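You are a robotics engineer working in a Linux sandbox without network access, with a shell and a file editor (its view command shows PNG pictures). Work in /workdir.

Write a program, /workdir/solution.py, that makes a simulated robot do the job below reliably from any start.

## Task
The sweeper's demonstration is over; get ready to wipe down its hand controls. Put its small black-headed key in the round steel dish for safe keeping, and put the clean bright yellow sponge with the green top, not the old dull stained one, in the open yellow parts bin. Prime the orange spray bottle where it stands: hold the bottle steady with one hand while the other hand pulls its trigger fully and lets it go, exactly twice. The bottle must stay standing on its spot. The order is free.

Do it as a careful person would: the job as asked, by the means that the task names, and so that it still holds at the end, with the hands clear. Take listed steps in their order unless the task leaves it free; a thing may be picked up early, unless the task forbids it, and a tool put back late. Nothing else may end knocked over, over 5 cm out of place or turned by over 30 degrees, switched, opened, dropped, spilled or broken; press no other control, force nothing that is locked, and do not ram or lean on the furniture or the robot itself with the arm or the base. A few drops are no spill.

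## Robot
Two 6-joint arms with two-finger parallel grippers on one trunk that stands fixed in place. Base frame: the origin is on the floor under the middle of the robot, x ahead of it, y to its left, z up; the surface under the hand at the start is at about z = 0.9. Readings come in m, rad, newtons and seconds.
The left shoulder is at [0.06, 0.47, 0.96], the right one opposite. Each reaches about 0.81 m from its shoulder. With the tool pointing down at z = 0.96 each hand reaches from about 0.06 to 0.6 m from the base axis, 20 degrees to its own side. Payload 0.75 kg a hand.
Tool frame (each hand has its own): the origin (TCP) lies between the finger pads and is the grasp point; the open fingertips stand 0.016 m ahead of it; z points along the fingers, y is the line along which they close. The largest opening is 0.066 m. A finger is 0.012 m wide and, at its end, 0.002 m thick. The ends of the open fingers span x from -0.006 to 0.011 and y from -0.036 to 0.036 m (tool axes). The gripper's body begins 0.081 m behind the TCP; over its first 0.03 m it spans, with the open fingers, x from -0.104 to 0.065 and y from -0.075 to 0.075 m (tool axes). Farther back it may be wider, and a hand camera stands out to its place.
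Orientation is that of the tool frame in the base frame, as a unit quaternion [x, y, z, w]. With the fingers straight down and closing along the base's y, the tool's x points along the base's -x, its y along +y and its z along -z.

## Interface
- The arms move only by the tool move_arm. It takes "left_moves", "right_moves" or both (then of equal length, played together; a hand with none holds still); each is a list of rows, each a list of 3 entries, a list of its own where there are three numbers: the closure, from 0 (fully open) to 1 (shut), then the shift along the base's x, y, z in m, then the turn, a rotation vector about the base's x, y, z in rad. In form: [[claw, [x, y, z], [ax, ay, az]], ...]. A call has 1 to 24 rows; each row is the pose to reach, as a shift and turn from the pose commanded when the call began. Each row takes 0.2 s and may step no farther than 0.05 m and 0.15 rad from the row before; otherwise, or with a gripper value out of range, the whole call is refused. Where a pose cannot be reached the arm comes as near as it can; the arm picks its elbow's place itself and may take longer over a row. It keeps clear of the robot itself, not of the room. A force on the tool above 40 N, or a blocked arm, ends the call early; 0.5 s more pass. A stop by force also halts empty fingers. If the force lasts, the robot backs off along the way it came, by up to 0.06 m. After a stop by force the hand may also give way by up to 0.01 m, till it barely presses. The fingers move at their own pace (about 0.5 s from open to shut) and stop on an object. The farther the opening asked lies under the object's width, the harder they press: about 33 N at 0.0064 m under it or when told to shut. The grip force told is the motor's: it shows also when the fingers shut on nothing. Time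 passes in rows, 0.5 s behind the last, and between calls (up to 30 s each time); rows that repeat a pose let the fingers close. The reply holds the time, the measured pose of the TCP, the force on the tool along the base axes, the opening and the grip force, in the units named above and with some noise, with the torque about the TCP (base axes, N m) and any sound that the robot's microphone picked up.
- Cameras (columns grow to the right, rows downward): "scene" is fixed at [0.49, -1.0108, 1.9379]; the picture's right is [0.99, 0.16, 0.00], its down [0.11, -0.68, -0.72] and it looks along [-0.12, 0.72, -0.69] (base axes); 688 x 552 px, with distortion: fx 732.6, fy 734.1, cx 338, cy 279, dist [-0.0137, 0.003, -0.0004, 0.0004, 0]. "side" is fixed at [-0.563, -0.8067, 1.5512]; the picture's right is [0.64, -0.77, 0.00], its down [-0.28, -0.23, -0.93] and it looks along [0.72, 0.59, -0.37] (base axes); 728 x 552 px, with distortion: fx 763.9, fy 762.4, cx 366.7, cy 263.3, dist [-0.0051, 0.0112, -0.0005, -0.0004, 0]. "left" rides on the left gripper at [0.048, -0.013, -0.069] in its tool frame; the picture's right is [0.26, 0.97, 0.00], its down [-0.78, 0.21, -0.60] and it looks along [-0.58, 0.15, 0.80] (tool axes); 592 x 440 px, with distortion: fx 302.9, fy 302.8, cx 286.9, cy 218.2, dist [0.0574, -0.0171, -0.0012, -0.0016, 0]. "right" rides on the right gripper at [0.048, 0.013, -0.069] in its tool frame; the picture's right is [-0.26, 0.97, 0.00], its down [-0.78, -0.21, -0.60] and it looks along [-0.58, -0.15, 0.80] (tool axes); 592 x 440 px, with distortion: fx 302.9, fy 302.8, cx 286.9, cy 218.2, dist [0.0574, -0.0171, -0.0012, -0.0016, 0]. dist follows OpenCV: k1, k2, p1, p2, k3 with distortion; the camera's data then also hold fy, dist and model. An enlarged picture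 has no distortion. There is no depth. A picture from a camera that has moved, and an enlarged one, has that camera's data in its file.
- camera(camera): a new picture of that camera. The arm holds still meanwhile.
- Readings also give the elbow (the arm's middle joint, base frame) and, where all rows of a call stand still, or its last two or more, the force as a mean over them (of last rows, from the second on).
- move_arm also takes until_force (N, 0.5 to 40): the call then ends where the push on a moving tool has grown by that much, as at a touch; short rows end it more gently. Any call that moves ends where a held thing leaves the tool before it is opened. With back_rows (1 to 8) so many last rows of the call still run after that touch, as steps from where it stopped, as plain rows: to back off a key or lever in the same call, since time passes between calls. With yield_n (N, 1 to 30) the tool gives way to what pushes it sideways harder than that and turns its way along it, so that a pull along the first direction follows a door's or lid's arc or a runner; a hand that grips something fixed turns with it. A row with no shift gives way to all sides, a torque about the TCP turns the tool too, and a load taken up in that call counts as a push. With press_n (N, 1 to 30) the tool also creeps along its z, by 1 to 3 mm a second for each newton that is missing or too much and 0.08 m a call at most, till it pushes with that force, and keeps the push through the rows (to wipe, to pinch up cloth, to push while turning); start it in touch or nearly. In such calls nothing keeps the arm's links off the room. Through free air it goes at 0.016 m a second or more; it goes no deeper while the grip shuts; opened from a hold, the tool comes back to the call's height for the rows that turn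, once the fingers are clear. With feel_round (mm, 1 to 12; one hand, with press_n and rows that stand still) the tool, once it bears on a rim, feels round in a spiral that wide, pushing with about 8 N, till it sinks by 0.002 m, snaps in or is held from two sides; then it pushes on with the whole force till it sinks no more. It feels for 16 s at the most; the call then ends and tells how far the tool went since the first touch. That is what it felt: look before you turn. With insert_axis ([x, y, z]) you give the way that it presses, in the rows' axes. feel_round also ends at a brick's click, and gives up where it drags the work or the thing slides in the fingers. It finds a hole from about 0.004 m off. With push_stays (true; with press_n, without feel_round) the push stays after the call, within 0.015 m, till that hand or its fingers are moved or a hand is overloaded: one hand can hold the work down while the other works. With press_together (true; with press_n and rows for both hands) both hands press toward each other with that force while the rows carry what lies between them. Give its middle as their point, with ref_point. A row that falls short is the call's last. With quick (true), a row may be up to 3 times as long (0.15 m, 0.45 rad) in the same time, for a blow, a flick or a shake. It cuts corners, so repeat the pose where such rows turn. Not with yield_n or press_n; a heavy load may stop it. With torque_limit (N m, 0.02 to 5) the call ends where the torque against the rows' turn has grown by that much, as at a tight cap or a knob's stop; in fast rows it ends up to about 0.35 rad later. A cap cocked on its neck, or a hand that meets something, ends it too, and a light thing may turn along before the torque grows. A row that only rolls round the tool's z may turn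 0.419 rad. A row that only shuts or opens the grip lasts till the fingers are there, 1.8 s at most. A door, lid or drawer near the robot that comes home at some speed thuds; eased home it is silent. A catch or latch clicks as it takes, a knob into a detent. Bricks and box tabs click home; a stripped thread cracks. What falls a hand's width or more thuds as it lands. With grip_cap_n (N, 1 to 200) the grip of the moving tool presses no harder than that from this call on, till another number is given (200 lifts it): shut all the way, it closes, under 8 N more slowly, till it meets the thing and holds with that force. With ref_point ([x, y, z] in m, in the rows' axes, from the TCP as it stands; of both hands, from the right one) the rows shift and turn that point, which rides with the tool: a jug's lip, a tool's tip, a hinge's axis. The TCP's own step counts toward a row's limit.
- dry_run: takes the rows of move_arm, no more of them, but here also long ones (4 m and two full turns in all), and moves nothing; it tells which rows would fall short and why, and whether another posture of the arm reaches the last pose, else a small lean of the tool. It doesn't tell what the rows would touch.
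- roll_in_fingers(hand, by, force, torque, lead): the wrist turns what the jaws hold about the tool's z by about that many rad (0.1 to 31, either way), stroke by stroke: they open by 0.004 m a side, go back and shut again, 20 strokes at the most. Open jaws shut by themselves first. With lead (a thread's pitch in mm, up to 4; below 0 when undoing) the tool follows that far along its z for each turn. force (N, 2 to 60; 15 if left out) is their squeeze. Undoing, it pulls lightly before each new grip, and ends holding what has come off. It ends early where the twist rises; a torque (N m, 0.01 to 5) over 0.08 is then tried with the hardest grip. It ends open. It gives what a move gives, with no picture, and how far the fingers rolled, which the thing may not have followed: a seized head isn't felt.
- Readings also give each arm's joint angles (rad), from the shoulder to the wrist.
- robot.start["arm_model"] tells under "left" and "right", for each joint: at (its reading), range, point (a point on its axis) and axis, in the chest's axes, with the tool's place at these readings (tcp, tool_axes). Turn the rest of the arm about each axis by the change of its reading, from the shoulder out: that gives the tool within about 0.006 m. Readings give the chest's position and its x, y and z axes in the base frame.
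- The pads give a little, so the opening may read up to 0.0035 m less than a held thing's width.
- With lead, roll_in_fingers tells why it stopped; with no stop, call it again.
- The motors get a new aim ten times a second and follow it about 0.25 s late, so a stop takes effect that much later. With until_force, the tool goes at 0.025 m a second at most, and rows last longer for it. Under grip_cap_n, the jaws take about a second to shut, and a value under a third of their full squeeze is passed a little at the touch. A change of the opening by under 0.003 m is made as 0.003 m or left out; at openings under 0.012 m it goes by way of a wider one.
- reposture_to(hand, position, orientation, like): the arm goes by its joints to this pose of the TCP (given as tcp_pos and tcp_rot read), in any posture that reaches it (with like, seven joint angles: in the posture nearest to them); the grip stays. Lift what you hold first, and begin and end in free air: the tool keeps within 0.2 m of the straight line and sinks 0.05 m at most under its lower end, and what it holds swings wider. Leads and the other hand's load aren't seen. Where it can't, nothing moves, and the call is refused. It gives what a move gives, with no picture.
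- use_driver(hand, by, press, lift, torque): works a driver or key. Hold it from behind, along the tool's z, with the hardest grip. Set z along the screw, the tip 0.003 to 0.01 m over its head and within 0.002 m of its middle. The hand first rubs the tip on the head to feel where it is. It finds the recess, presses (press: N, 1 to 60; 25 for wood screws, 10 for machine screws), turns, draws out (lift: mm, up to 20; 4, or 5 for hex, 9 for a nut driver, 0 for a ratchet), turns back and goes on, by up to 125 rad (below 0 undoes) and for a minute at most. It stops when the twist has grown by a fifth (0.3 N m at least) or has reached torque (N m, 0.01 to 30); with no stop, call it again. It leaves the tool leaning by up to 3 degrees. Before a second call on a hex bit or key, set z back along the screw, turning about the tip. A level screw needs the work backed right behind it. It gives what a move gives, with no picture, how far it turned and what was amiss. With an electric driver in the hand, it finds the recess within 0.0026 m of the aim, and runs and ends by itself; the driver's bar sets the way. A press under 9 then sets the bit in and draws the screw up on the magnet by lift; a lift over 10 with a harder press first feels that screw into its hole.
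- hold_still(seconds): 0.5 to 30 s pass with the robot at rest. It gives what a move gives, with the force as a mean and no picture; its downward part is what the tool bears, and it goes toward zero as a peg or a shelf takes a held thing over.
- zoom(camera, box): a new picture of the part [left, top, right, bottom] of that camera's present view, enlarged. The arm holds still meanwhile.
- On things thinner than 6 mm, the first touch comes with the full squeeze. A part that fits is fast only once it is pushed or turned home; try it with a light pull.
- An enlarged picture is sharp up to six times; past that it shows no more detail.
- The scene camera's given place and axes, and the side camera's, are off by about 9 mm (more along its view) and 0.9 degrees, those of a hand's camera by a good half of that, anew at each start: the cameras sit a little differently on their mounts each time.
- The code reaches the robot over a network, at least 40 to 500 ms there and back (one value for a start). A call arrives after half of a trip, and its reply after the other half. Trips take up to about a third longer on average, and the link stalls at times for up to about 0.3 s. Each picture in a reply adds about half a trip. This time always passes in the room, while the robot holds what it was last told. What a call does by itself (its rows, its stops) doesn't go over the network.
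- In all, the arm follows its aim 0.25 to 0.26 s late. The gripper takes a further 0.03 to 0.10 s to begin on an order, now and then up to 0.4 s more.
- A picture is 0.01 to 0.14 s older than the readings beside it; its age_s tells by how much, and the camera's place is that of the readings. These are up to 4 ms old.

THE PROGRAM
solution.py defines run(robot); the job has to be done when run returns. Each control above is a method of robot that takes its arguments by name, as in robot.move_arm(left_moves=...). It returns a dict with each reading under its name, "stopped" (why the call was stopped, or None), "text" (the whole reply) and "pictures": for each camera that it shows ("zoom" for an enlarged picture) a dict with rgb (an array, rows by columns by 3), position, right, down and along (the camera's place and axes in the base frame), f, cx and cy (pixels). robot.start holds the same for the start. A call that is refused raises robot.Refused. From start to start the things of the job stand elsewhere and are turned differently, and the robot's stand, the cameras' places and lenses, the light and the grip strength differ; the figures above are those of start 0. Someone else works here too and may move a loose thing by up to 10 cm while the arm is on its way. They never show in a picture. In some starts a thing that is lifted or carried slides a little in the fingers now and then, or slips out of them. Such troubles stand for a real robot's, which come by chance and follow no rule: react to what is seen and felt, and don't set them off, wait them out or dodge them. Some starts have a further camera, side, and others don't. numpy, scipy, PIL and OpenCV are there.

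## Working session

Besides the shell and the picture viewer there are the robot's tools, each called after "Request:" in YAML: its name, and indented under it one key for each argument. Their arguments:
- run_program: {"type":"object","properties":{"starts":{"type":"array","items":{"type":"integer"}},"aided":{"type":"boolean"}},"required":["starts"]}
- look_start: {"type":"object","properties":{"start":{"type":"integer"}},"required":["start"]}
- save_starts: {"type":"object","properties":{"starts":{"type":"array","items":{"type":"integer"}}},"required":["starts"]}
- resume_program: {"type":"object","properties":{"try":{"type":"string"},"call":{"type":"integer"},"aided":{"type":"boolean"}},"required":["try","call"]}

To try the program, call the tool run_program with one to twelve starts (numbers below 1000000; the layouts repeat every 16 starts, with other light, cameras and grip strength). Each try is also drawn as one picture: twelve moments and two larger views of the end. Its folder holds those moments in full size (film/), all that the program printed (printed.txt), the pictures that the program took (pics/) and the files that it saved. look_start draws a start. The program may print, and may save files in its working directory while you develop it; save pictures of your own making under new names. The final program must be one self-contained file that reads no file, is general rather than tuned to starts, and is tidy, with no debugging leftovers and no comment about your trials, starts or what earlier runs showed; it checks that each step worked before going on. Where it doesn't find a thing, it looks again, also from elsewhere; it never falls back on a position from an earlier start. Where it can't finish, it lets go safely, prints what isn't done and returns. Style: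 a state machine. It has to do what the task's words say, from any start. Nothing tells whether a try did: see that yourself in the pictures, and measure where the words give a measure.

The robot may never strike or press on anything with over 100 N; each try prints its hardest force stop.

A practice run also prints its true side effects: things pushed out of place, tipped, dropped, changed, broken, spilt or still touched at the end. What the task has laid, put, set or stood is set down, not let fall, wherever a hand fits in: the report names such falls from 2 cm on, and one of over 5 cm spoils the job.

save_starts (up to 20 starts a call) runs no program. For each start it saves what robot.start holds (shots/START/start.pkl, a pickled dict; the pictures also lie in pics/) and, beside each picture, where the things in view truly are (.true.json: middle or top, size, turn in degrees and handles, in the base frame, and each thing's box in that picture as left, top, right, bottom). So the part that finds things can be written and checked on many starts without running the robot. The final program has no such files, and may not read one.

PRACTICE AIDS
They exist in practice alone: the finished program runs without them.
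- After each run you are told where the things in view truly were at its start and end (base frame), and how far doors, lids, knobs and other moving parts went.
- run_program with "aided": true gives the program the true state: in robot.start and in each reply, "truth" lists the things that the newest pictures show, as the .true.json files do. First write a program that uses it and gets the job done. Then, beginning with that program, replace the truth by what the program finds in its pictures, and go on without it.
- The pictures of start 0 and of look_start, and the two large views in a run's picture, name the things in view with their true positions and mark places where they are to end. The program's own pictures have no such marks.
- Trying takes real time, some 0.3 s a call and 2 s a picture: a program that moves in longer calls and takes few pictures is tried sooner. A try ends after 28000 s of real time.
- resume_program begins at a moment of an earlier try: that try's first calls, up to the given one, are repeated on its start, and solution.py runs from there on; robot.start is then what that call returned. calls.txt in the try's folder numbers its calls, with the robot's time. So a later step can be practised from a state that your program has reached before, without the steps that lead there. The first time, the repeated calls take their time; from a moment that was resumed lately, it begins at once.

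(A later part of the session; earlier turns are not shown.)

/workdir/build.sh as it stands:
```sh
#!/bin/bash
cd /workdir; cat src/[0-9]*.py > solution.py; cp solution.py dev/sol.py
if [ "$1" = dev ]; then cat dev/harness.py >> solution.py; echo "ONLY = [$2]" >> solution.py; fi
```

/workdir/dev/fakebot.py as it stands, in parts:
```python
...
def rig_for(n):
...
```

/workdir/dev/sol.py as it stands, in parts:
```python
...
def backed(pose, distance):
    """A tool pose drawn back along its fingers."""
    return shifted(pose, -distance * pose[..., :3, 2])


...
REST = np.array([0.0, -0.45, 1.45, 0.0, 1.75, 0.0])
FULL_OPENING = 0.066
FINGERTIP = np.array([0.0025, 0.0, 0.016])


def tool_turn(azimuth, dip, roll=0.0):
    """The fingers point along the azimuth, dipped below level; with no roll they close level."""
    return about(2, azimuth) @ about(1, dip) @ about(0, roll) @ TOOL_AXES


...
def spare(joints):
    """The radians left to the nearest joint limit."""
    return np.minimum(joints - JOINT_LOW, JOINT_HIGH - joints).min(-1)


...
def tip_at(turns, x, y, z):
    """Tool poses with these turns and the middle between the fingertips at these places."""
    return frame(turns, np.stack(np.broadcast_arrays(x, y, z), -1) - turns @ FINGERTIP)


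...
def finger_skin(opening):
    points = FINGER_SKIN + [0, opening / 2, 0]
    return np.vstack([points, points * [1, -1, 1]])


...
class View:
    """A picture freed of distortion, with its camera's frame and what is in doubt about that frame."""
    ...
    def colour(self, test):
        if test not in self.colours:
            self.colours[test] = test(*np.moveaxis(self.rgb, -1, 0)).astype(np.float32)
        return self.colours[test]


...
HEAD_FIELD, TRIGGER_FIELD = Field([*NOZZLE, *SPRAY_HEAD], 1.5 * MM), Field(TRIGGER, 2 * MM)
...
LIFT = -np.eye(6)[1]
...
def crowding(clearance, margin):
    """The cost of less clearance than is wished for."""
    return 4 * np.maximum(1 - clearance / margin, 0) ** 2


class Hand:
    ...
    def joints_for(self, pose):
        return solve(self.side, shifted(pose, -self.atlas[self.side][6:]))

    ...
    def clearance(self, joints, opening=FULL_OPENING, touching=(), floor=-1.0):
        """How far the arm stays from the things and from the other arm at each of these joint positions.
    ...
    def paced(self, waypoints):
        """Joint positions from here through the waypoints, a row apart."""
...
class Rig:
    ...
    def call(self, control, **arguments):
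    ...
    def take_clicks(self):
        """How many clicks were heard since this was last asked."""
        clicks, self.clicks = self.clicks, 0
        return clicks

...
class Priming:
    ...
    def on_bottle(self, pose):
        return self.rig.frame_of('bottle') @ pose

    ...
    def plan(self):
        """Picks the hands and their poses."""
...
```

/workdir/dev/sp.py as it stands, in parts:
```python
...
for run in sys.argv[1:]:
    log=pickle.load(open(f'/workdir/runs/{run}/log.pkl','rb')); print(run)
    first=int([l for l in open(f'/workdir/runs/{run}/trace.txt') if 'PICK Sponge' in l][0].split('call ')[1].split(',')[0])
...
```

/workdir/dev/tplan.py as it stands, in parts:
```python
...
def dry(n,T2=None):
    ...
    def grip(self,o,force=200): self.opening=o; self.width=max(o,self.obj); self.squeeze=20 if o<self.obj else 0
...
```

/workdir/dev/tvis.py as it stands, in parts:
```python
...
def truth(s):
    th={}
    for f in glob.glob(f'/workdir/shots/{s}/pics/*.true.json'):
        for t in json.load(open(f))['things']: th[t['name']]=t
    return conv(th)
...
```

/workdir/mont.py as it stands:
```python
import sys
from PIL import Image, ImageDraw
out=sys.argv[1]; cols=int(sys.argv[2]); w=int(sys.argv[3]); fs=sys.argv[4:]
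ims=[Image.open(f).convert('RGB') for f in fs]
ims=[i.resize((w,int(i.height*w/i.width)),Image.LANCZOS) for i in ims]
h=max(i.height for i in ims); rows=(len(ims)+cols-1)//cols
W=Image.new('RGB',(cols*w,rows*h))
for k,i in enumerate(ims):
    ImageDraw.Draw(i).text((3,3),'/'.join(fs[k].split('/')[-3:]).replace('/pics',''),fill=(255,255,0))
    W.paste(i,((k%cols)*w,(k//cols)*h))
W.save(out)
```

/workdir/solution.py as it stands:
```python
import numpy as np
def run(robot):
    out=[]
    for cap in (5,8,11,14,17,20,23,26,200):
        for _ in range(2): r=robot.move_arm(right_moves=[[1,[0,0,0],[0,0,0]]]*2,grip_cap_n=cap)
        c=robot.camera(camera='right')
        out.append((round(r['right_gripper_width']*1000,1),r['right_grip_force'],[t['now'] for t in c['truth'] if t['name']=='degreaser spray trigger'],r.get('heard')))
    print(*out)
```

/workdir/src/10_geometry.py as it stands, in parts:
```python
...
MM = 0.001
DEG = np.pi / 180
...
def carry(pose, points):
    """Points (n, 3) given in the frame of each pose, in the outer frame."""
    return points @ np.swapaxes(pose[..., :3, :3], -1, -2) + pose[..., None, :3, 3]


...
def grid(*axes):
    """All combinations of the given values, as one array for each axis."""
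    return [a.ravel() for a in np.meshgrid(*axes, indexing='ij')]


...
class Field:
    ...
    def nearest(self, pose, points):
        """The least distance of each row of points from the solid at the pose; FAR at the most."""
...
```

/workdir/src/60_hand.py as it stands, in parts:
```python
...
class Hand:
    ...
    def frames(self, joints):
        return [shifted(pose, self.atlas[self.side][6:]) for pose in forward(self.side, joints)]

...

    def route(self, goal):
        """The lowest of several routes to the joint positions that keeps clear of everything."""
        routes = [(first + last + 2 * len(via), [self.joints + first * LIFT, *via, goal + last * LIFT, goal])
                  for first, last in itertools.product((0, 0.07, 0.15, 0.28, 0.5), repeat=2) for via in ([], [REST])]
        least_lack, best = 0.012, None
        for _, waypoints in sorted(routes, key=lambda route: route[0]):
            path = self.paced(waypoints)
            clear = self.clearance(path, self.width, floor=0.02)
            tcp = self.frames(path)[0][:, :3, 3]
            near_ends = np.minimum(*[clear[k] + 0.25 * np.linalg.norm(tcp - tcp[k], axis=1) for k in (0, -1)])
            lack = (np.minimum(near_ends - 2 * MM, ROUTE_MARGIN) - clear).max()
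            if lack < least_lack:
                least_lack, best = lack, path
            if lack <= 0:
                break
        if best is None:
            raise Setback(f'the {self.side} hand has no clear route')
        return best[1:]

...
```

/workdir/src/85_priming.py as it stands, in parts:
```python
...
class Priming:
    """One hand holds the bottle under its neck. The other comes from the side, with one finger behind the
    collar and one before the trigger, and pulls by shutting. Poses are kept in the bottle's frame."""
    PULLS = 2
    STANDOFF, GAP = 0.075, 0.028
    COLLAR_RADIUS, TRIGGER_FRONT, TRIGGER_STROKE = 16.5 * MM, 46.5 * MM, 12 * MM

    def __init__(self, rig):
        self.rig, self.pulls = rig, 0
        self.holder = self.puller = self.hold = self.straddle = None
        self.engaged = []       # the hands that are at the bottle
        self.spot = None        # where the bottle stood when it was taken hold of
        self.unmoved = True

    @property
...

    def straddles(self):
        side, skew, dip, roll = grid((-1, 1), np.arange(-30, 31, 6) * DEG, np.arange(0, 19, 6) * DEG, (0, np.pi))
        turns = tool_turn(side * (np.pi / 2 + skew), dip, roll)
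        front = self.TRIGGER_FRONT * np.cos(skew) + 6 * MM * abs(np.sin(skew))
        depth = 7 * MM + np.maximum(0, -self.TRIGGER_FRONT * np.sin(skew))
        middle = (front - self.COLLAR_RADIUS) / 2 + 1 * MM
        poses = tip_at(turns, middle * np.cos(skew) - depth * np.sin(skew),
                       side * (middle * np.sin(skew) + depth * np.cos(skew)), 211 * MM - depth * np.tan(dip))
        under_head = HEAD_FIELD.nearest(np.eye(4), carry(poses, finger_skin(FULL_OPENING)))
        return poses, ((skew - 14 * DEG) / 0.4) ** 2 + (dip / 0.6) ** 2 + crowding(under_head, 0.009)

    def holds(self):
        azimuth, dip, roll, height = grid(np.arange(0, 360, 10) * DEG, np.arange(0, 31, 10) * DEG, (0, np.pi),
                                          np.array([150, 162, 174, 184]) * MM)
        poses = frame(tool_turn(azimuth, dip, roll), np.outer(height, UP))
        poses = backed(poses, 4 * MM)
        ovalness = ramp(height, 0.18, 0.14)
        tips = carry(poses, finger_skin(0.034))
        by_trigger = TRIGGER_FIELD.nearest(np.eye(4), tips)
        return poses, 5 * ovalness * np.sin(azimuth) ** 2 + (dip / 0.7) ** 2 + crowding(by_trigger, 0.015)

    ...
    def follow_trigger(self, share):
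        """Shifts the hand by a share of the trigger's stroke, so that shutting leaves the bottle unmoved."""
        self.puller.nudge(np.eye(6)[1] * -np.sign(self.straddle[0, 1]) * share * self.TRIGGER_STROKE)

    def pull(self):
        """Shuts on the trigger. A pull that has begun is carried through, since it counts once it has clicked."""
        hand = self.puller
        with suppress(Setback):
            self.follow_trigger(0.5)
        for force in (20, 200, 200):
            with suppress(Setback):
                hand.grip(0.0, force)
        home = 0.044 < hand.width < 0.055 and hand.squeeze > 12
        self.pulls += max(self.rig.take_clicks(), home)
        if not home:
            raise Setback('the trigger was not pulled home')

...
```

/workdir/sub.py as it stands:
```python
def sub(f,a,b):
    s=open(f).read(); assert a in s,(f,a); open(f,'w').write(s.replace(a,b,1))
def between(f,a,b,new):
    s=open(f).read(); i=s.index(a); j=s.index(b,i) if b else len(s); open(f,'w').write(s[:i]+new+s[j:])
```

```bash
cd /workdir && python3 - <<'E'
from sub import *
f='src/85_priming.py'
between(f,"    def straddles(self):","    def holds(self):",'''    def straddles(self):
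        """The finger's upper edge bears on the trigger; the lower it lies, the less force the pull takes."""
        side, skew, dip, roll = grid((-1, 1), np.arange(-12, 31, 6) * DEG, np.arange(0, 19, 6) * DEG, (0, np.pi))
        turns = tool_turn(side * (np.pi / 2 + skew), dip, roll)
        front = self.TRIGGER_FRONT * np.cos(skew) + 6 * MM * abs(np.sin(skew))
        depth = 7 * MM + np.maximum(0, -self.TRIGGER_FRONT * np.sin(skew))
        middle = (front - self.COLLAR_RADIUS) / 2 + 1 * MM
        height = self.PULL_HEIGHT - 5 * MM - (depth + 6 * MM) * np.tan(dip + FINGER_TAPER)
        poses = tip_at(turns, middle * np.cos(skew) - depth * np.sin(skew),
                       side * (middle * np.sin(skew) + depth * np.cos(skew)), height)
        under_head = HEAD_FIELD.nearest(np.eye(4), carry(poses, finger_skin(FULL_OPENING)))
        return poses, ((skew - 10 * DEG) / 0.3) ** 2 + (dip / 0.5) ** 2 + crowding(under_head, 0.009)

''')
sub(f,"    COLLAR_RADIUS, TRIGGER_FRONT, TRIGGER_STROKE = 16.5 * MM, 46.5 * MM, 12 * MM\n","    COLLAR_RADIUS, TRIGGER_FRONT, TRIGGER_STROKE, PULL_HEIGHT = 16.5 * MM, 46 * MM, 13 * MM, 214 * MM\n")
sub(f,"0.044 < hand.width < 0.055","0.038 < hand.width < 0.055")
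sub('src/10_geometry.py',"FINGERTIP = np.array([0.0025, 0.0, 0.016])\n","FINGERTIP, FINGER_TAPER = np.array([0.0025, 0.0, 0.016]), 15 * DEG\n")
open('dev/harness.py','a').write('''
PROBE = False
_pull = Priming.pull
def pull(self):
    if PROBE and self.pulls == 0:
        h = self.puller; self.follow_trigger(0.5); out = []
        for cap in (8, 11, 14, 17, 20, 200):
            h.grip(0.0, cap); h.grip(0.0, cap); c = self.rig.call('camera', camera=h.side)
            out.append('%.1f/%.0f/%s' % (h.width * 1000, h.squeeze, [t['now'] for t in c['truth'] if t['name'] == 'degreaser spray trigger']))
        P = self.straddle; print('az %.0f dip %.0f' % (np.arctan2(P[1, 2], P[0, 2]) / DEG, -np.arcsin(P[2, 2]) / DEG), *out); self.rig.take_clicks(); self.pulls = 1
    else: _pull(self)
Priming.pull = pull
''')
E
./build.sh dev 2; echo "PROBE = True" >> solution.py; cd dev; python3 tplan.py $(seq 0 15) | sed 's/ .*|//'
```

```text
Traceback (most recent call last):
  File "<stdin>", line 19, in <module>
  File "/workdir/sub.py", line 2, in sub
    s=open(f).read(); assert a in s,(f,a); open(f,'w').write(s.replace(a,b,1))
                             ^^^^^^
AssertionError: ('src/10_geometry.py', 'FINGERTIP = np.array([0.0025, 0.0, 0.016])\n')
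Traceback (most recent call last):
  File "/workdir/dev/tplan.py", line 38, in <module>
    for n in map(int,sys.argv[1:]): dry(n)
                                    ~~~^^^
  File "/workdir/dev/tplan.py", line 29, in dry
    p.plan(); az=lambda P:np.arctan2(P[1,2],P[0,2])/DEG; dip=lambda P:-np.arcsin(P[2,2])/DEG
    ~~~~~~^^
  File "/workdir/dev/sol.py", line 1610, in plan
    (straddles, straddle_costs), (holds, hold_costs) = self.straddles(), self.holds()
                                                       ~~~~~~~~~~~~~~^^
  File "/workdir/dev/sol.py", line 1592, in straddles
    height = self.PULL_HEIGHT - 5 * MM - (depth + 6 * MM) * np.tan(dip + FINGER_TAPER)
                                                                         ^^^^^^^^^^^^
NameError: name 'FINGER_TAPER' is not defined. Did you mean: 'FINGERTIP'?
```

```bash
cd /workdir && grep -n "^FINGERTIP" src/*.py; python3 - <<'E'
from sub import *
sub('src/20_robot.py',"FINGERTIP = np.array([0.0025, 0.0, 0.016])\n","FINGERTIP, FINGER_TAPER = np.array([0.0025, 0.0, 0.016]), 15 * DEG\n")
open('dev/harness.py','a').write('''
PROBE = False
_pull = Priming.pull
def pull(self):
    if PROBE and self.pulls == 0:
        h = self.puller; self.follow_trigger(0.5); out = []
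        for cap in (8, 11, 14, 17, 20, 200):
            h.grip(0.0, cap); h.grip(0.0, cap); c = self.rig.call('camera', camera=h.side)
            out.append('%.1f/%.0f/%s' % (h.width * 1000, h.squeeze, [t['now'] for t in c['truth'] if t['name'] == 'degreaser spray trigger']))
        P = self.straddle; print('az %.0f dip %.0f' % (np.arctan2(P[1, 2], P[0, 2]) / DEG, -np.arcsin(P[2, 2]) / DEG), *out); self.rig.take_clicks(); self.pulls = 1
    else: _pull(self)
Priming.pull = pull
''')
E
./build.sh dev 2; echo "PROBE = True" >> solution.py; cd dev; python3 tplan.py $(seq 0 15) | sed 's/ .*|//'
```

```text
src/20_robot.py:13:FINGERTIP = np.array([0.0025, 0.0, 0.016])
0 pull r az -96 dip 12 cam d; hold az 180 dip -0 z 150 cam d apart 20 e1.04 1.28 w0.53 0.60 3.9s
1 pull l az 102 dip 6 cam d; hold az -150 dip -0 z 150 cam d apart 20 e1.82 0.99 w1.21 1.06 7.9s
2 pull l az -102 dip 12 cam d; hold az -10 dip -0 z 150 cam d apart 23 e1.38 1.05 w1.05 1.02 4.9s
3 pull l az -102 dip 6 cam d; hold az 0 dip -0 z 150 cam d apart 27 e1.11 1.27 w0.86 0.61 5.5s
4 pull r az 90 dip -0 cam d; hold az -20 dip -0 z 150 cam d apart 25 e0.89 0.94 w1.27 0.77 6.1s
5 pull r az 90 dip -0 cam d; hold az -10 dip -0 z 150 cam d apart 23 e1.19 1.50 w0.45 0.84 5.7s
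6 pull l az 102 dip 18 cam d; hold az -170 dip -0 z 150 cam d apart 23 the right hand has no clear route 5.5s
7 pull l az 102 dip 18 cam d; hold az -170 dip -0 z 150 cam d apart 23 e1.45 0.91 w0.62 0.63 5.7s
8 pull l az 96 dip 12 cam d; hold az 180 dip -0 z 150 cam d apart 20 e1.00 1.19 w0.76 0.74 4.0s
9 pull r az 102 dip 6 cam d; hold az 0 dip -0 z 150 cam d apart 27 e1.72 2.03 w0.51 0.97 6.9s
10 pull l az -102 dip 6 cam d; hold az 40 dip -0 z 162 cam d apart 24 e1.31 0.79 w1.51 0.36 5.2s
11 pull r az -84 dip -0 cam u; hold az 150 dip -0 z 150 cam d apart 17 e0.58 1.64 w0.32 1.26 2.5s
12 pull l az 90 dip 18 cam d; hold az 180 dip 10 z 151 cam d apart 12 e0.79 0.86 w0.55 0.59 5.7s
13 pull r az -96 dip 12 cam d; hold az 180 dip -0 z 150 cam d apart 20 e0.84 0.76 w0.87 0.83 5.5s
14 pull l az 114 dip -0 cam d; hold az -80 dip -0 z 174 cam d apart 16 e0.84 1.01 w1.36 0.52 7.6s
15 pull r az 96 dip 12 cam d; hold az 0 dip 10 z 151 cam u apart 20 e0.89 1.68 w0.61 0.50 7.6s
```

```bash
cd /workdir/dev && cat fakebot.py | head -40; cat > /tmp/t.py <<'E'
import sys; sys.path.insert(0,'/workdir/dev')
from fakebot import *
np.set_printoptions(precision=2,suppress=True,linewidth=160)
rig,T=rig_for(6); rig.glance=lambda:None
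for h in rig.hands.values(): h.reading=REST.copy()
p=Priming(rig); p.plan(); print(rig.atlas['bottle'])
a,b=p.puller,p.holder
a.reading=a.joints_for(backed(p.on_bottle(p.straddle),p.STANDOFF))
g=b.joints_for(backed(p.on_bottle(p.hold),p.STANDOFF)); print(a.reading,g)
for first,last in ((0,0),(0,.15),(.15,.28),(.28,.5)):
    path=b.paced([b.joints+first*LIFT,g+last*LIFT,g]); print((b.clearance(path,.066,floor=.02)*1000).round())
    a.reading,keep=REST.copy(),a.reading; print('   ',(b.clearance(path,.066,floor=.02)*1000).round()); a.reading=keep
E
python3 /tmp/t.py
```

```text
"""kinematic stand-in: follows rows exactly, no pictures"""
from sol import *
import pickle
from tvis import truth,SHP
class Fake:
    Refused=KeyError
    def __init__(s,n):
        s.start=pickle.load(open(f'/workdir/shots/{n}/start.pkl','rb'))
def rig_for(n):
    rig=Rig(Fake(n)); T=truth(n)
    for k,sp in T.items():
        name='other bottle' if k=='blue' else k
        rig.shapes[name]=SHP[k]; rig.atlas.put(name,sp,(.002,.002,.01))
    for h in rig.hands.values():
        def follow(path,openings=None,h=h,**o): h.reading=np.array(path[-1]); h.rows=len(path)
        h.follow=follow
    return rig,T
if __name__=='__main__':
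    import time
    for n in range(16):
        t=time.time(); rig,T=rig_for(n); h=rig.hands['right']; s=T['sponge']; d=s[:2]-SHOULDER['right'][:2]
        q=rig.vantage(h,np.append(s[:2],0.92),0.22); h.travel(q)
        print(n,'reach %.3f'%np.linalg.norm(d),'long axis vs radial %.0f'%(wrap(s[2]-np.arctan2(d[1],d[0]),np.pi)/DEG),q.round(2),h.rows,'%.1fs'%(time.time()-t))
[0.48 0.03 3.07]
[-0.44  0.16  1.59 -1.31  0.97  1.58] [ 1.28  0.61  1.37 -1.74  1.21  2.02]
[50. 50. 50. 50. 50. 50. 50. 50. 50. 50. 50. 50. 50. 50. 50. 50. 50. 50. 50. 50. 50. 50. 50. 50. 50. 50. 50. 50. 50. 36. 35. 26. 17. 22. 40.]
    [50. 50. 50. 50. 50. 50. 50. 50. 50. 50. 50. 50. 50. 50. 50. 50. 50. 50. 50. 50. 50. 50. 50. 50. 50. 50. 50. 50. 50. 36. 35. 26. 17. 22. 40.]
[50. 50. 50. 50. 50. 50. 50. 50. 50. 50. 50. 50. 50. 50. 50. 50. 50. 50. 50. 50. 50. 50. 50. 50. 50. 50. 50. 50. 50. 48. 42. 31. 19. 22. 31. 40. 40.]
    [50. 50. 50. 50. 50. 50. 50. 50. 50. 50. 50. 50. 50. 50. 50. 50. 50. 50. 50. 50. 50. 50. 50. 50. 50. 50. 50. 50. 50. 48. 42. 31. 19. 22. 31. 40. 40.]
[50. 50. 50. 50. 50. 50. 50. 50. 50. 50. 50. 50. 50. 50. 50. 50. 50. 50. 50. 50. 50. 50. 50. 50. 50. 50. 50. 50. 50. 50. 50. 50. 50. 50. 50. 29. 21. 26. 31.
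 41. 40.]
    [50. 50. 50. 50. 50. 50. 50. 50. 50. 50. 50. 50. 50. 50. 50. 50. 50. 50. 50. 50. 50. 50. 50. 50. 50. 50. 50. 50. 50. 50. 50. 50. 50. 50. 50. 29. 21. 26. 31.
 41. 40.]
[50. 50. 50. 50. 50. 50. 50. 50. 50. 50. 50. 50. 50. 50. 50. 50. 50. 50. 50. 50. 50. 50. 50. 50. 50. 50. 50. 50. 50. 50. 50. 50. 50. 50. 50. 50. 50. 50. 36.
 21. 22. 31. 40. 40.]
    [50. 50. 50. 50. 50. 50. 50. 50. 50. 50. 50. 50. 50. 50. 50. 50. 50. 50. 50. 50. 50. 50. 50. 50. 50. 50. 50. 50. 50. 50. 50. 50. 50. 50. 50. 50. 50. 50. 36.
 21. 22. 31. 40. 40.]
```

```bash
cd /workdir && python3 - <<'E'
from sub import *
f='src/60_hand.py'
sub(f,'''    def route(self, goal):
        """The lowest of several routes to the joint positions that keeps clear of everything."""
        routes = [(first + last + 2 * len(via), [self.joints + first * LIFT, *via, goal + last * LIFT, goal])
                  for first, last in itertools.product((0, 0.07, 0.15, 0.28, 0.5), repeat=2) for via in ([], [REST])]
''','''    def escapes(self, joints):
        """Joint positions by way of which to leave these ones or come to them, as (cost, joints)."""
        ways = [(lift, joints + lift * LIFT) for lift in (0, 0.07, 0.15, 0.28, 0.5)]
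        ways += [(0.4, joints + 0.1 * LIFT + swing * np.eye(6)[0]) for swing in (-0.15, 0.15)]
        back = self.joints_for(backed(self.frames(joints)[0], 0.05))
        return ways + [(0.3, back)] * bool(spare(back) > 0 and abs(back - joints).max() < 0.6)

    def route(self, goal):
        """The shortest of several routes to the joint positions that keeps clear of everything."""
        ends = itertools.product(self.escapes(self.joints), self.escapes(goal), ([], [REST]))
        routes = [(out + back + 2 * len(via), [first, *via, last, goal]) for (out, first), (back, last), via in ends]
''')
E
./build.sh dev 2; echo "PROBE = True" >> solution.py; cd dev; cat > trand.py <<'E'
"""dry planning with one thing moved by up to 10 cm"""
from tplan import *
import tplan
rng=np.random.default_rng(int(sys.argv[1]))
for k in range(int(sys.argv[2])):
    n=k%16; T=truth(n); name=sys.argv[3] if len(sys.argv)>3 else rng.choice(['bottle','bin','dish','key','sponge'])
    R=dict(bottle=.06,bin=.13,dish=.078,key=.03,sponge=.055,blue=.06)
    for _ in range(99):
        a=rng.uniform(0,2*np.pi); sp=T[name]+[*(rng.uniform(.05,.1)*np.array([np.cos(a),np.sin(a)])),rng.uniform(-.3,.3)]
        if sp[0]<.63 and sp[0]>.33 and all(np.linalg.norm(sp[:2]-T[o][:2])>R[o]+R[name] for o in T if o!=name): break
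    else: continue
    print(name,sp.round(2),end=' '); dry(n,{name:sp})
E
python3 tplan.py 6 11 12 | sed 's/ .*|//'; (python3 trand.py 1 32 bottle > /tmp/a.txt &  python3 trand.py 2 32 > /tmp/b.txt; wait); grep -h -E "hand|room" /tmp/a.txt /tmp/b.txt | cut -c1-220; wc -l /tmp/a.txt /tmp/b.txt
```

```text
6 pull l az 102 dip 18 cam d; hold az -170 dip -0 z 150 cam d apart 23 e1.44 1.16 w0.84 1.08 5.3s
11 pull r az -84 dip -0 cam u; hold az 150 dip -0 z 150 cam d apart 17 e0.58 1.64 w0.32 1.26 2.4s
12 pull l az 90 dip 18 cam d; hold az 180 dip 10 z 151 cam d apart 12 e0.79 0.86 w0.55 0.59 5.6s
bottle [ 0.57 -0.12  1.63] 13 0.1/0.0 c50 e1.39 0.1/0.0 c28 e1.33 | 0.4/0.3 c23 e1.39 1.6/0.7 c13 e1.82 | the hands find no room at the bottle 3.1s
bottle [ 0.62 -0.08  2.16] 0 0.0/0.0 c42 e1.39 0.1/0.0 c29 e1.85 | 0.8/0.5 c18 e2.03 1.7/1.3 c19 e1.96 | the hands find no room at the bottle 3.0s
bottle [0.61 0.1  5.16] 5 0.1/0.0 c26 e1.16 0.1/0.0 c28 e1.17 | 0.5/0.4 c21 e1.88 2.3/1.9 c19 e0.89 | the hands find no room at the bottle 4.3s
bottle [0.57 0.13 5.97] 15 2.9/1.2 c9 e1.66 0.4/0.0 c17 e1.35 | 1.4/1.1 c20 e0.80 3.0/2.1 c13 e1.48 | the hands find no room at the bottle 5.7s
   32 /tmp/a.txt
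   32 /tmp/b.txt
   64 total
```

Request:
run_program:
  starts: [5,7,11,12,14]
  aided: true

```text
start 5: the program ran to its end; ended at 339 s after 220 calls; force stops 0; side effects: none; picture: runs/024_start5/film.png
truly, at the start (base frame, m): sweeper key middle [0.47, 0.149, 0.903], turned -180.0 degrees; steel parts dish middle [0.556, 0.337, 0.921], turned 154.0 degrees; sponge middle [0.474, -0.203, 0.916]; parts bin middle [0.556, -0.416, 0.962], turned -173.0 degrees; degreaser spray middle [0.547, 0.051, 1.035], turned 120.0 degrees; degreaser spray trigger middle [0.565, 0.019, 1.125], turned to -0.0 degrees (shut 0.0, open 20.0); glass cleaner spray trigger middle [0.686, -0.483, 1.125], turned to -0.0 degrees (shut 0.0, open 20.0)
truly, at the end (base frame, m): sweeper key middle [0.47, 0.149, 0.903], turned -180.0 degrees; steel parts dish middle [0.556, 0.337, 0.921], turned 154.0 degrees; sponge middle [0.474, -0.203, 0.916]; parts bin middle [0.556, -0.416, 0.962], turned -173.0 degrees; degreaser spray middle [0.549, 0.05, 1.035], turned 120.0 degrees; degreaser spray trigger middle [0.567, 0.018, 1.125], turned to -0.0 degrees (shut 0.0, open 20.0); glass cleaner spray trigger middle [0.686, -0.483, 1.125], turned to -0.0 degrees (shut 0.0, open 20.0)
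truly, parts that move: degreaser spray trigger turns from 0 (shut) to 20 (open) degrees: -0 at the start, -0 to 20 on the way, -0 at the end; glass cleaner spray trigger turns from 0 (shut) to 20 (open) degrees: -0 at the start, -0 to -0 on the way, -0 at the end
HOLD_BOTTLE: the bottle is not where it was
HOLD_BOTTLE: the bottle is not to be seen
HOLD_BOTTLE: the bottle is not to be seen
az 90 dip -0 58.9/5/[4.9] 53.6/8/[13.9] 49.0/13/[20.0] 49.0/16/[20.0] 48.6/19/[20.0] 48.3/32/[20.0]
The job is done.
max force 23 heard [(176, 'click'), (200, 'click')]

start 7: the program ran to its end; ended at 125 s after 110 calls; force stops 0; side effects: none; picture: runs/024_start7/film.png
truly, at the start (base frame, m): sweeper key middle [0.42, 0.199, 0.903], turned -180.0 degrees; steel parts dish middle [0.521, 0.302, 0.921], turned 3.0 degrees; sponge middle [0.491, -0.098, 0.916]; parts bin middle [0.512, -0.345, 0.962], turned 1.0 degrees; degreaser spray middle [0.544, 0.083, 1.035], turned 13.0 degrees; degreaser spray trigger middle [0.508, 0.075, 1.125], turned to -0.0 degrees (shut 0.0, open 20.0); glass cleaner spray trigger middle [0.636, -0.433, 1.125], turned to -0.0 degrees (shut 0.0, open 20.0); glass cleaner spray middle [0.67, -0.42, 1.035], turned 20.0 degrees
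truly, at the end (base frame, m): sweeper key middle [0.42, 0.199, 0.903], turned -180.0 degrees; steel parts dish middle [0.521, 0.302, 0.921], turned 3.0 degrees; sponge middle [0.491, -0.098, 0.916]; parts bin middle [0.512, -0.345, 0.962], turned 1.0 degrees; degreaser spray middle [0.544, 0.084, 1.035], turned 13.0 degrees; degreaser spray trigger middle [0.509, 0.075, 1.125], turned to -0.0 degrees (shut 0.0, open 20.0); glass cleaner spray trigger middle [0.636, -0.433, 1.125], turned to -0.0 degrees (shut 0.0, open 20.0); glass cleaner spray middle [0.67, -0.42, 1.035], turned 20.0 degrees
truly, parts that move: degreaser spray trigger turns from 0 (shut) to 20 (open) degrees: -0 at the start, -0 to 20 on the way, -0 at the end; glass cleaner spray trigger turns from 0 (shut) to 20 (open) degrees: -0 at the start, -0 to -0 on the way, -0 at the end
az 102 dip 18 57.2/6/[5.0] 50.7/10/[14.8] 47.5/13/[20.0] 47.5/12/[20.0] 47.3/19/[20.0] 47.3/23/[20.0]
The job is done.
max force 26 heard [(65, 'click'), (90, 'click')]

start 11: the program ran to its end; ended at 83 s after 62 calls; force stops 0; side effects: none; picture: runs/024_start11/film.png
truly, at the start (base frame, m): sweeper key middle [0.52, 0.249, 0.903], turned -180.0 degrees; steel parts dish middle [0.557, 0.464, 0.921], turned -149.0 degrees; sponge middle [0.546, -0.036, 0.916]; parts bin middle [0.549, -0.237, 0.962], turned -12.0 degrees; degreaser spray middle [0.51, 0.157, 1.035], turned -54.0 degrees; degreaser spray trigger middle [0.488, 0.187, 1.125], turned to -0.0 degrees (shut 0.0, open 20.0); glass cleaner spray trigger middle [0.736, -0.383, 1.125], turned to -0.0 degrees (shut 0.0, open 20.0)
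truly, at the end (base frame, m): sweeper key middle [0.52, 0.249, 0.903], turned -180.0 degrees; steel parts dish middle [0.557, 0.464, 0.921], turned -149.0 degrees; sponge middle [0.546, -0.036, 0.916]; parts bin middle [0.549, -0.237, 0.962], turned -12.0 degrees; degreaser spray middle [0.51, 0.157, 1.035], turned -54.0 degrees; degreaser spray trigger middle [0.488, 0.187, 1.125], turned to -0.0 degrees (shut 0.0, open 20.0)
truly, parts that move: degreaser spray trigger turns from 0 (shut) to 20 (open) degrees: -0 at the start, -0 to -0 on the way, -0 at the end; glass cleaner spray trigger turns from 0 (shut) to 20 (open) degrees: -0 at the start, -0 to -0 on the way, -0 at the end
PLAN_PRIMING: the hands find no room at the bottle
PLAN_PRIMING: the hands find no room at the bottle
PLAN_PRIMING: the hands find no room at the bottle
PLAN_PRIMING: the hands find no room at the bottle
Not done: the trigger was pulled 0 times, not 2
max force 21 heard []

start 12: the program ran to its end; ended at 124 s after 104 calls; force stops 0; side effects: none; picture: runs/024_start12/film.png
truly, at the start (base frame, m): sweeper key middle [0.47, 0.199, 0.903], turned -180.0 degrees; steel parts dish middle [0.585, 0.321, 0.921], turned -169.0 degrees; sponge middle [0.586, -0.124, 0.916]; parts bin middle [0.491, -0.364, 0.962], turned -158.0 degrees; degreaser spray middle [0.614, 0.007, 1.035], turned 66.0 degrees; degreaser spray trigger middle [0.599, -0.027, 1.125], turned to -0.0 degrees (shut 0.0, open 20.0); glass cleaner spray trigger middle [0.686, -0.433, 1.125], turned to -0.0 degrees (shut 0.0, open 20.0)
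truly, at the end (base frame, m): sweeper key middle [0.47, 0.199, 0.903], turned -180.0 degrees; steel parts dish middle [0.585, 0.321, 0.921], turned -169.0 degrees; sponge middle [0.586, -0.124, 0.916]; parts bin middle [0.491, -0.364, 0.962], turned -158.0 degrees; degreaser spray middle [0.615, 0.008, 1.035], turned 66.0 degrees; degreaser spray trigger middle [0.6, -0.026, 1.125], turned to -0.0 degrees (shut 0.0, open 20.0); glass cleaner spray trigger middle [0.686, -0.433, 1.125], turned to -0.0 degrees (shut 0.0, open 20.0)
truly, parts that move: degreaser spray trigger turns from 0 (shut) to 20 (open) degrees: -0 at the start, -0 to 20 on the way, -0 at the end; glass cleaner spray trigger turns from 0 (shut) to 20 (open) degrees: -0 at the start, -0 to -0 on the way, -0 at the end
az 90 dip 18 57.5/5/[5.8] 53.7/8/[10.9] 47.9/14/[20.0] 47.9/18/[20.0] 47.9/18/[20.0] 47.6/29/[20.0]
The job is done.
max force 30 heard [(62, 'click'), (86, 'click')]

start 14: the program ran to its end; ended at 120 s after 101 calls; force stops 0; side effects: none; picture: runs/024_start14/film.png
truly, at the start (base frame, m): sweeper key middle [0.47, 0.149, 0.903], turned -180.0 degrees; steel parts dish middle [0.591, 0.278, 0.921], turned 134.0 degrees; sponge middle [0.6, -0.136, 0.916]; parts bin middle [0.527, -0.409, 0.962], turned 173.0 degrees; degreaser spray middle [0.558, 0.065, 1.035], turned -33.0 degrees; degreaser spray trigger middle [0.527, 0.085, 1.125], turned to -0.0 degrees (shut 0.0, open 20.0); glass cleaner spray trigger middle [0.686, -0.483, 1.125], turned to -0.0 degrees (shut 0.0, open 20.0)
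truly, at the end (base frame, m): sweeper key middle [0.47, 0.149, 0.903], turned -180.0 degrees; steel parts dish middle [0.591, 0.278, 0.921], turned 134.0 degrees; sponge middle [0.6, -0.136, 0.916]; parts bin middle [0.527, -0.409, 0.962], turned 173.0 degrees; degreaser spray middle [0.559, 0.067, 1.035], turned -40.0 degrees; degreaser spray trigger middle [0.531, 0.091, 1.125], turned to -0.0 degrees (shut 0.0, open 20.0); glass cleaner spray trigger middle [0.686, -0.483, 1.125], turned to -0.0 degrees (shut 0.0, open 20.0)
truly, parts that move: degreaser spray trigger turns from 0 (shut) to 20 (open) degrees: -0 at the start, -0 to 20 on the way, -0 at the end; glass cleaner spray trigger turns from 0 (shut) to 20 (open) degrees: -0 at the start, -0 to -0 on the way, -0 at the end
az 114 dip -0 58.0/6/[1.5] 55.8/9/[4.7] 53.3/12/[8.9] 47.1/15/[19.6] 46.8/19/[20.0] 46.8/33/[20.0]
The job is done.
max force 30 heard [(63, 'click'), (83, 'click')]
```

```bash
cd /workdir && awk '/== HOLD_BOTTLE/{p=1} /== LET_GO|== PULL/{p=0} p' runs/024_start5/trace.txt | grep -v "other bottle\|sponge\|  bin\|  dish\|(dish\|(bin" | awk '/camera (scene|side)/{getline; next} 1' | cut -c1-140 | head -64
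```

```text
== HOLD_BOTTLE Priming at call 22, 30 s
  #23 r 2 rows tcp [ 0.308 -0.466  1.237] w 66.1 g 0 F 12 q [ 0.02 -0.46  1.44 -0.01  1.76  0.01]  
  #24 r 12 rows tcp [ 0.455 -0.469  1.212] w 66.1 g 0 F 7 q [ 0.34 -0.17  1.48 -0.73  1.38  0.76]  
  #26 r 12 rows tcp [ 0.559 -0.293  1.204] w 66.1 g 0 F 7 q [ 0.66  0.12  1.53 -1.48  0.99  1.53]  
  #28 r 12 rows tcp [0.48  0.004 1.098] w 66.1 g 0 F 5 q [ 0.99  0.4   1.56 -2.21  0.59  2.26]  
  #30 camera right ([0.474, -0.203, 0.916], None, None)
     bottle 0.96 0.06 640 [2.3 3.4 8.8|1.3 -0.1 -0.8] at 0.547 0.056 -61 chi [0]
  #31 l 2 rows tcp [0.306 0.46  1.24 ] w 66.1 g 0 F 5 q [-0.01 -0.48  1.46 -0.04  1.74  0.  ]  
  #32 l 17 rows tcp [0.415 0.224 1.162] w 66.1 g 0 F 7 q [-0.2  -0.02  1.6  -1.06  1.35  1.18]  
  #34 l 16 rows tcp [0.525 0.125 1.052] w 66.1 g 0 F 4 q [-0.38  0.42  1.73 -2.04  1.    2.28]  
  #36 camera left ([0.474, -0.203, 0.916], None, None)
     bottle 0.54 0.15 370 [19.2 13.1 -6.1|0.7 -0.2 -4.9] at 0.565 0.067 -66 chi [5]
!! setback
== RECOVER Priming at call 36, 54 s
== HOLD_BOTTLE Priming at call 60, 96 s
  #61 r 2 rows tcp [ 0.304 -0.47   1.235] w 66.1 g 0 F 11 q [ 0.   -0.47  1.46  0.    1.76 -0.  ]  
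  #62 r 13 rows tcp [ 0.456 -0.471  1.211] w 66.1 g 0 F 6 q [ 0.34 -0.18  1.5  -0.75  1.36  0.79]  
  #64 r 12 rows tcp [ 0.56  -0.292  1.207] w 66.1 g 0 F 4 q [ 0.66  0.12  1.52 -1.48  0.99  1.54]  
  #66 r 12 rows tcp [ 0.487 -0.     1.104] w 66.1 g 0 F 5 q [ 0.97  0.4   1.56 -2.24  0.6   2.31]  
  #68 camera right ([0.474, -0.203, 0.916], None, None)
     bottle 0.94 0.05 605 [-1.6 1.9 2.0|-0.0 -0.1 -0.1] at 0.542 0.056 -61 chi [0]
  #69 l 2 rows tcp [0.313 0.462 1.24 ] w 66.1 g 0 F 4 q [ 0.01 -0.47  1.45 -0.05  1.72  0.01]  
  #70 l 17 rows tcp [0.422 0.232 1.16 ] w 66.1 g 0 F 8 q [-0.18 -0.02  1.61 -1.06  1.34  1.19]  
  #72 l 16 rows tcp [0.534 0.134 1.045] w 66.1 g 0 F 7 q [-0.36  0.42  1.74 -2.06  0.96  2.32]  
  #74 camera left ([0.474, -0.203, 0.916], None, None)
     bottle 0.49 0.12 325 [-0.7 10.0 -1.3|0.2 0.2 0.5] at 0.543 0.064 -60 chi [0]
  #75 l 3 rows tcp [0.546 0.105 1.033] w 66.1 g 0 F 17 q [-0.42  0.48  1.66 -2.09  0.88  2.29]  
  #76 l 2 rows tcp [0.546 0.103 1.038] w 66.1 g 0 F 10 q [-0.43  0.48  1.66 -2.1   0.87  2.3 ]  
  #77 l 2 rows tcp [0.544 0.104 1.054] w 66.1 g 0 F 16 q [-0.43  0.45  1.66 -2.1   0.87  2.3 ]  
     settle miss (tool) [ 2.7  0.  -0.9]
  #78 camera left ([0.474, -0.203, 0.916], None, None)
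     (bottle? 0.40 0.08 310 in sight 0.83)
!! setback
== RECOVER Priming at call 78, 124 s
== HOLD_BOTTLE Priming at call 101, 165 s
  #102 r 2 rows tcp [ 0.304 -0.464  1.24 ] w 66.1 g 0 F 12 q [ 0.03 -0.46  1.44 -0.01  1.77  0.02]  
  #103 r 12 rows tcp [ 0.455 -0.471  1.215] w 66.1 g 0 F 6 q [ 0.34 -0.17  1.47 -0.73  1.38  0.76]  
  #105 r 12 rows tcp [ 0.559 -0.296  1.21 ] w 66.1 g 0 F 5 q [ 0.66  0.12  1.51 -1.47  1.    1.53]  
  #107 r 12 rows tcp [0.489 0.003 1.103] w 66.1 g 0 F 5 q [ 0.97  0.41  1.54 -2.22  0.6   2.29]  
  #109 camera right ([0.474, -0.203, 0.916], None, None)
     bottle 0.97 0.05 645 [-2.5 1.3 2.1|0.2 0.1 -0.2] at 0.541 0.055 -61 chi [0]
  #110 l 2 rows tcp [0.31  0.464 1.241] w 66.1 g 0 F 4 q [ 0.02 -0.48  1.46 -0.06  1.71  0.03]  
  #111 l 17 rows tcp [0.422 0.231 1.166] w 66.1 g 0 F 7 q [-0.18 -0.03  1.62 -1.09  1.32  1.2 ]  
  #113 l 16 rows tcp [0.527 0.14  1.044] w 66.1 g 0 F 7 q [-0.36  0.39  1.79 -2.07  0.96  2.33]  
  #115 camera left ([0.474, -0.203, 0.916], None, None)
     (bottle? 0.39 0.24 245 in sight 0.86)
!! setback
== RECOVER Priming at call 115, 189 s
== HOLD_BOTTLE Priming at call 139, 232 s
  #140 r 2 rows tcp [ 0.304 -0.467  1.239] w 66.1 g 0 F 11 q [ 0.03 -0.47  1.44 -0.02  1.77  0.03]  
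  #141 r 12 rows tcp [ 0.453 -0.472  1.216] w 66.1 g 0 F 6 q [ 0.34 -0.18  1.48 -0.74  1.38  0.77]  
  #143 r 12 rows tcp [ 0.555 -0.294  1.213] w 66.1 g 0 F 5 q [ 0.66  0.11  1.52 -1.49  1.    1.55]  
  #145 r 12 rows tcp [4.850e-01 1.000e-03 1.108e+00] w 66.1 g 0 F 4 q [ 0.98  0.39  1.55 -2.23  0.6   2.3 ]  
  #147 camera right ([0.474, -0.203, 0.916], None, None)
     bottle 0.94 0.05 590 [-1.9 0.1 1.6|0.2 0.0 -0.2] at 0.541 0.054 -61 chi [0]
  #148 l 2 rows tcp [0.31  0.466 1.237] w 66.1 g 0 F 3 q [ 0.04 -0.48  1.47 -0.08  1.72  0.04]  
  #149 l 17 rows tcp [0.425 0.236 1.162] w 66.1 g 0 F 9 q [-0.16 -0.02  1.63 -1.09  1.32  1.21]  
  #151 l 16 rows tcp [0.529 0.14  1.041] w 66.1 g 0 F 7 q [-0.36  0.4   1.79 -2.08  0.96  2.33]  
  #153 camera left ([0.474, -0.203, 0.916], None, None)
     bottle 0.40 0.24 255 [3.2 -11.0 0.2|-0.1 0.5 1.3] at 0.546 0.042 -59 chi [1]
  #154 l 5 rows tcp [0.549 0.095 1.035] w 66.1 g 0 F 18 q [-0.44  0.5   1.62 -2.1   0.87  2.28]  
  #155 l 2 rows tcp [0.548 0.092 1.035] w 66.1 g 0 F 13 q [-0.44  0.5   1.62 -2.09  0.85  2.27]  
  #156 l 2 rows tcp [0.546 0.094 1.05 ] w 66.1 g 0 F 18 q [-0.45  0.47  1.63 -2.11  0.85  2.29]  
     settle miss (tool) [ 2.2  0.8 -0.5]
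```

```bash
cd /workdir/runs/024_start5 && python3 ../../mont.py /tmp/m.png 3 500 fit_036_left.jpg fit_074_left.jpg fit_078_left.jpg fit_115_left.jpg fit_153_left.jpg fit_030_right.jpg
```

```text
(no output)
```

View /tmp/m.png

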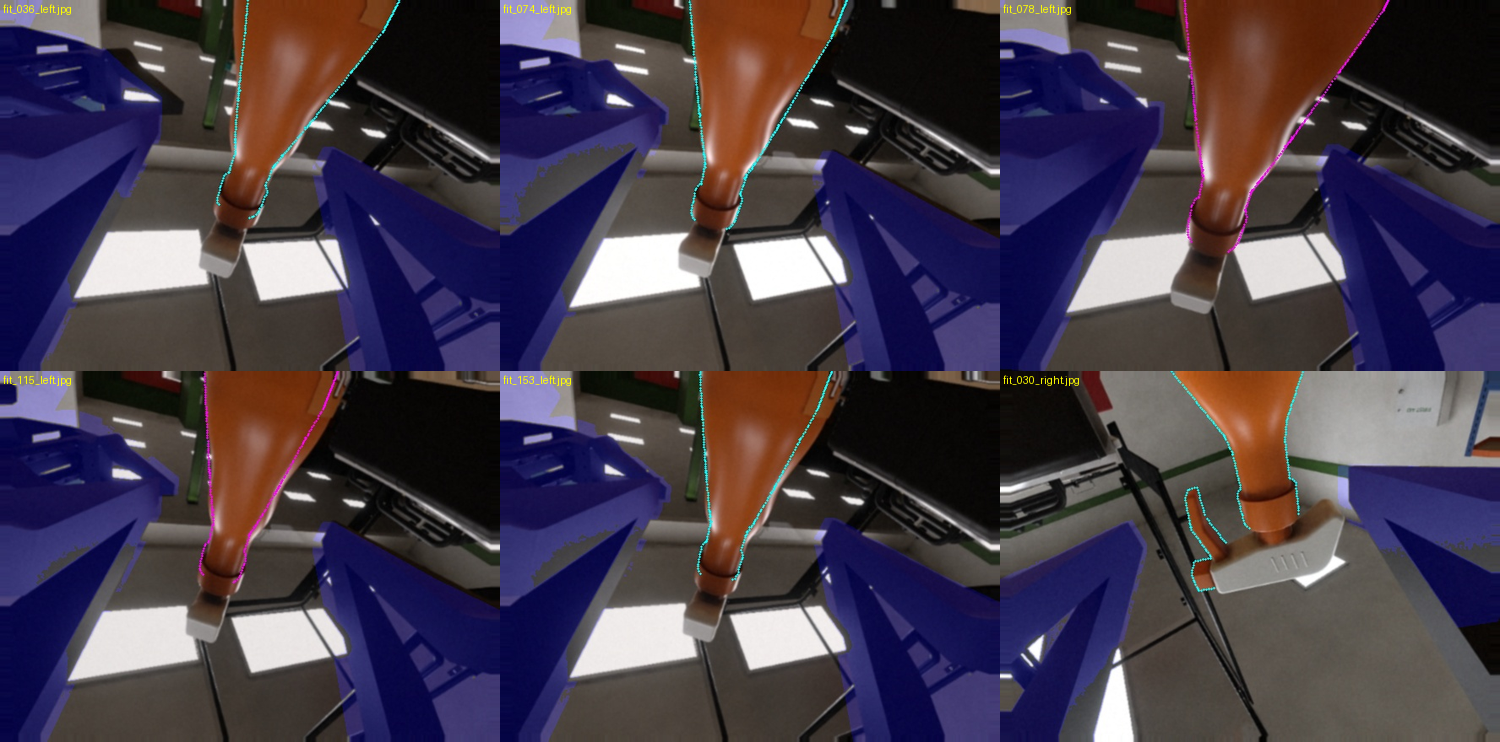

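```bash
cd /workdir && cat > dev/pic.py <<'E'
import json,glob,pickle
from sol import *
from PIL import Image
def load(run,call):
    """the picture that the program took at this call"""
    log=pickle.load(open(f'/workdir/runs/{run}/log.pkl','rb'))
    n,k,r=log[call-1]; cam=k['camera']
    files=sorted(glob.glob(f'/workdir/runs/{run}/pics/*_{cam}.png'))[1:]
    idx=[i for i,l in enumerate(log) if l[0]=='camera' and l[1]['camera']==cam].index(call-1)
    assert len(files)==len([l for l in log if l[0]=='camera' and l[1]['camera']==cam]),len(files)
    d=json.load(open(files[idx][:-3]+'json')); d['rgb']=np.array(Image.open(files[idx]).convert('RGB'))
    return d
E
cd dev; python3 - <<'E'
from pic import *
print(len(glob.glob('/workdir/runs/024_start5/pics/*png')))
d=load('024_start5',74); print({k:v for k,v in d.items() if k!='rgb'})
v=View(d); c=v.rgb[100:340,190:370]; m=v.colour(orange)[100:340,190:370]
Image.fromarray(np.hstack([c.clip(0,255),np.repeat(255*m[...,None],3,2)]).astype(np.uint8)).resize((1080,720),0).save('/tmp/m.png')
for y in (180,200,225): print(y,[tuple(int(a) for a in v.rgb[y,x]) for x in range(266,312,3)])
E
```

```text
104
{'position': [0.4959, 0.192, 0.9945], 'right': [0.8892, 0.3738, -0.2638], 'down': [-0.0389, 0.6362, 0.7705], 'along': [0.4559, -0.6748, 0.5803], 'f': 302.9, 'cx': 286.9, 'cy': 218.2, 'fy': 302.8, 'dist': [0.0574, -0.0171, -0.0012, -0.0016, 0], 'model': 'radial', 'age_s': 0.084}
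180 [(155, 79, 39), (155, 78, 38), (157, 78, 38), (156, 78, 37), (156, 77, 35), (152, 74, 32), (149, 69, 25), (149, 68, 23), (150, 72, 28), (148, 74, 34), (152, 82, 50), (160, 99, 77), (173, 124, 109), (178, 132, 119), (177, 135, 124), (184, 161, 157)]
200 [(156, 86, 51), (154, 81, 43), (153, 75, 34), (153, 73, 26), (153, 72, 25), (152, 74, 31), (156, 84, 50), (174, 119, 99), (219, 183, 179), (242, 227, 225), (119, 107, 101), (92, 83, 78), (92, 85, 79), (96, 88, 82), (92, 85, 79), (91, 84, 78)]
225 [(118, 53, 25), (119, 52, 22), (123, 63, 38), (140, 90, 75), (128, 76, 60), (140, 94, 81), (127, 102, 93), (77, 66, 58), (75, 67, 58), (73, 64, 56), (72, 64, 55), (71, 63, 57), (71, 64, 57), (72, 65, 58), (72, 65, 57), (72, 65, 57)]
```

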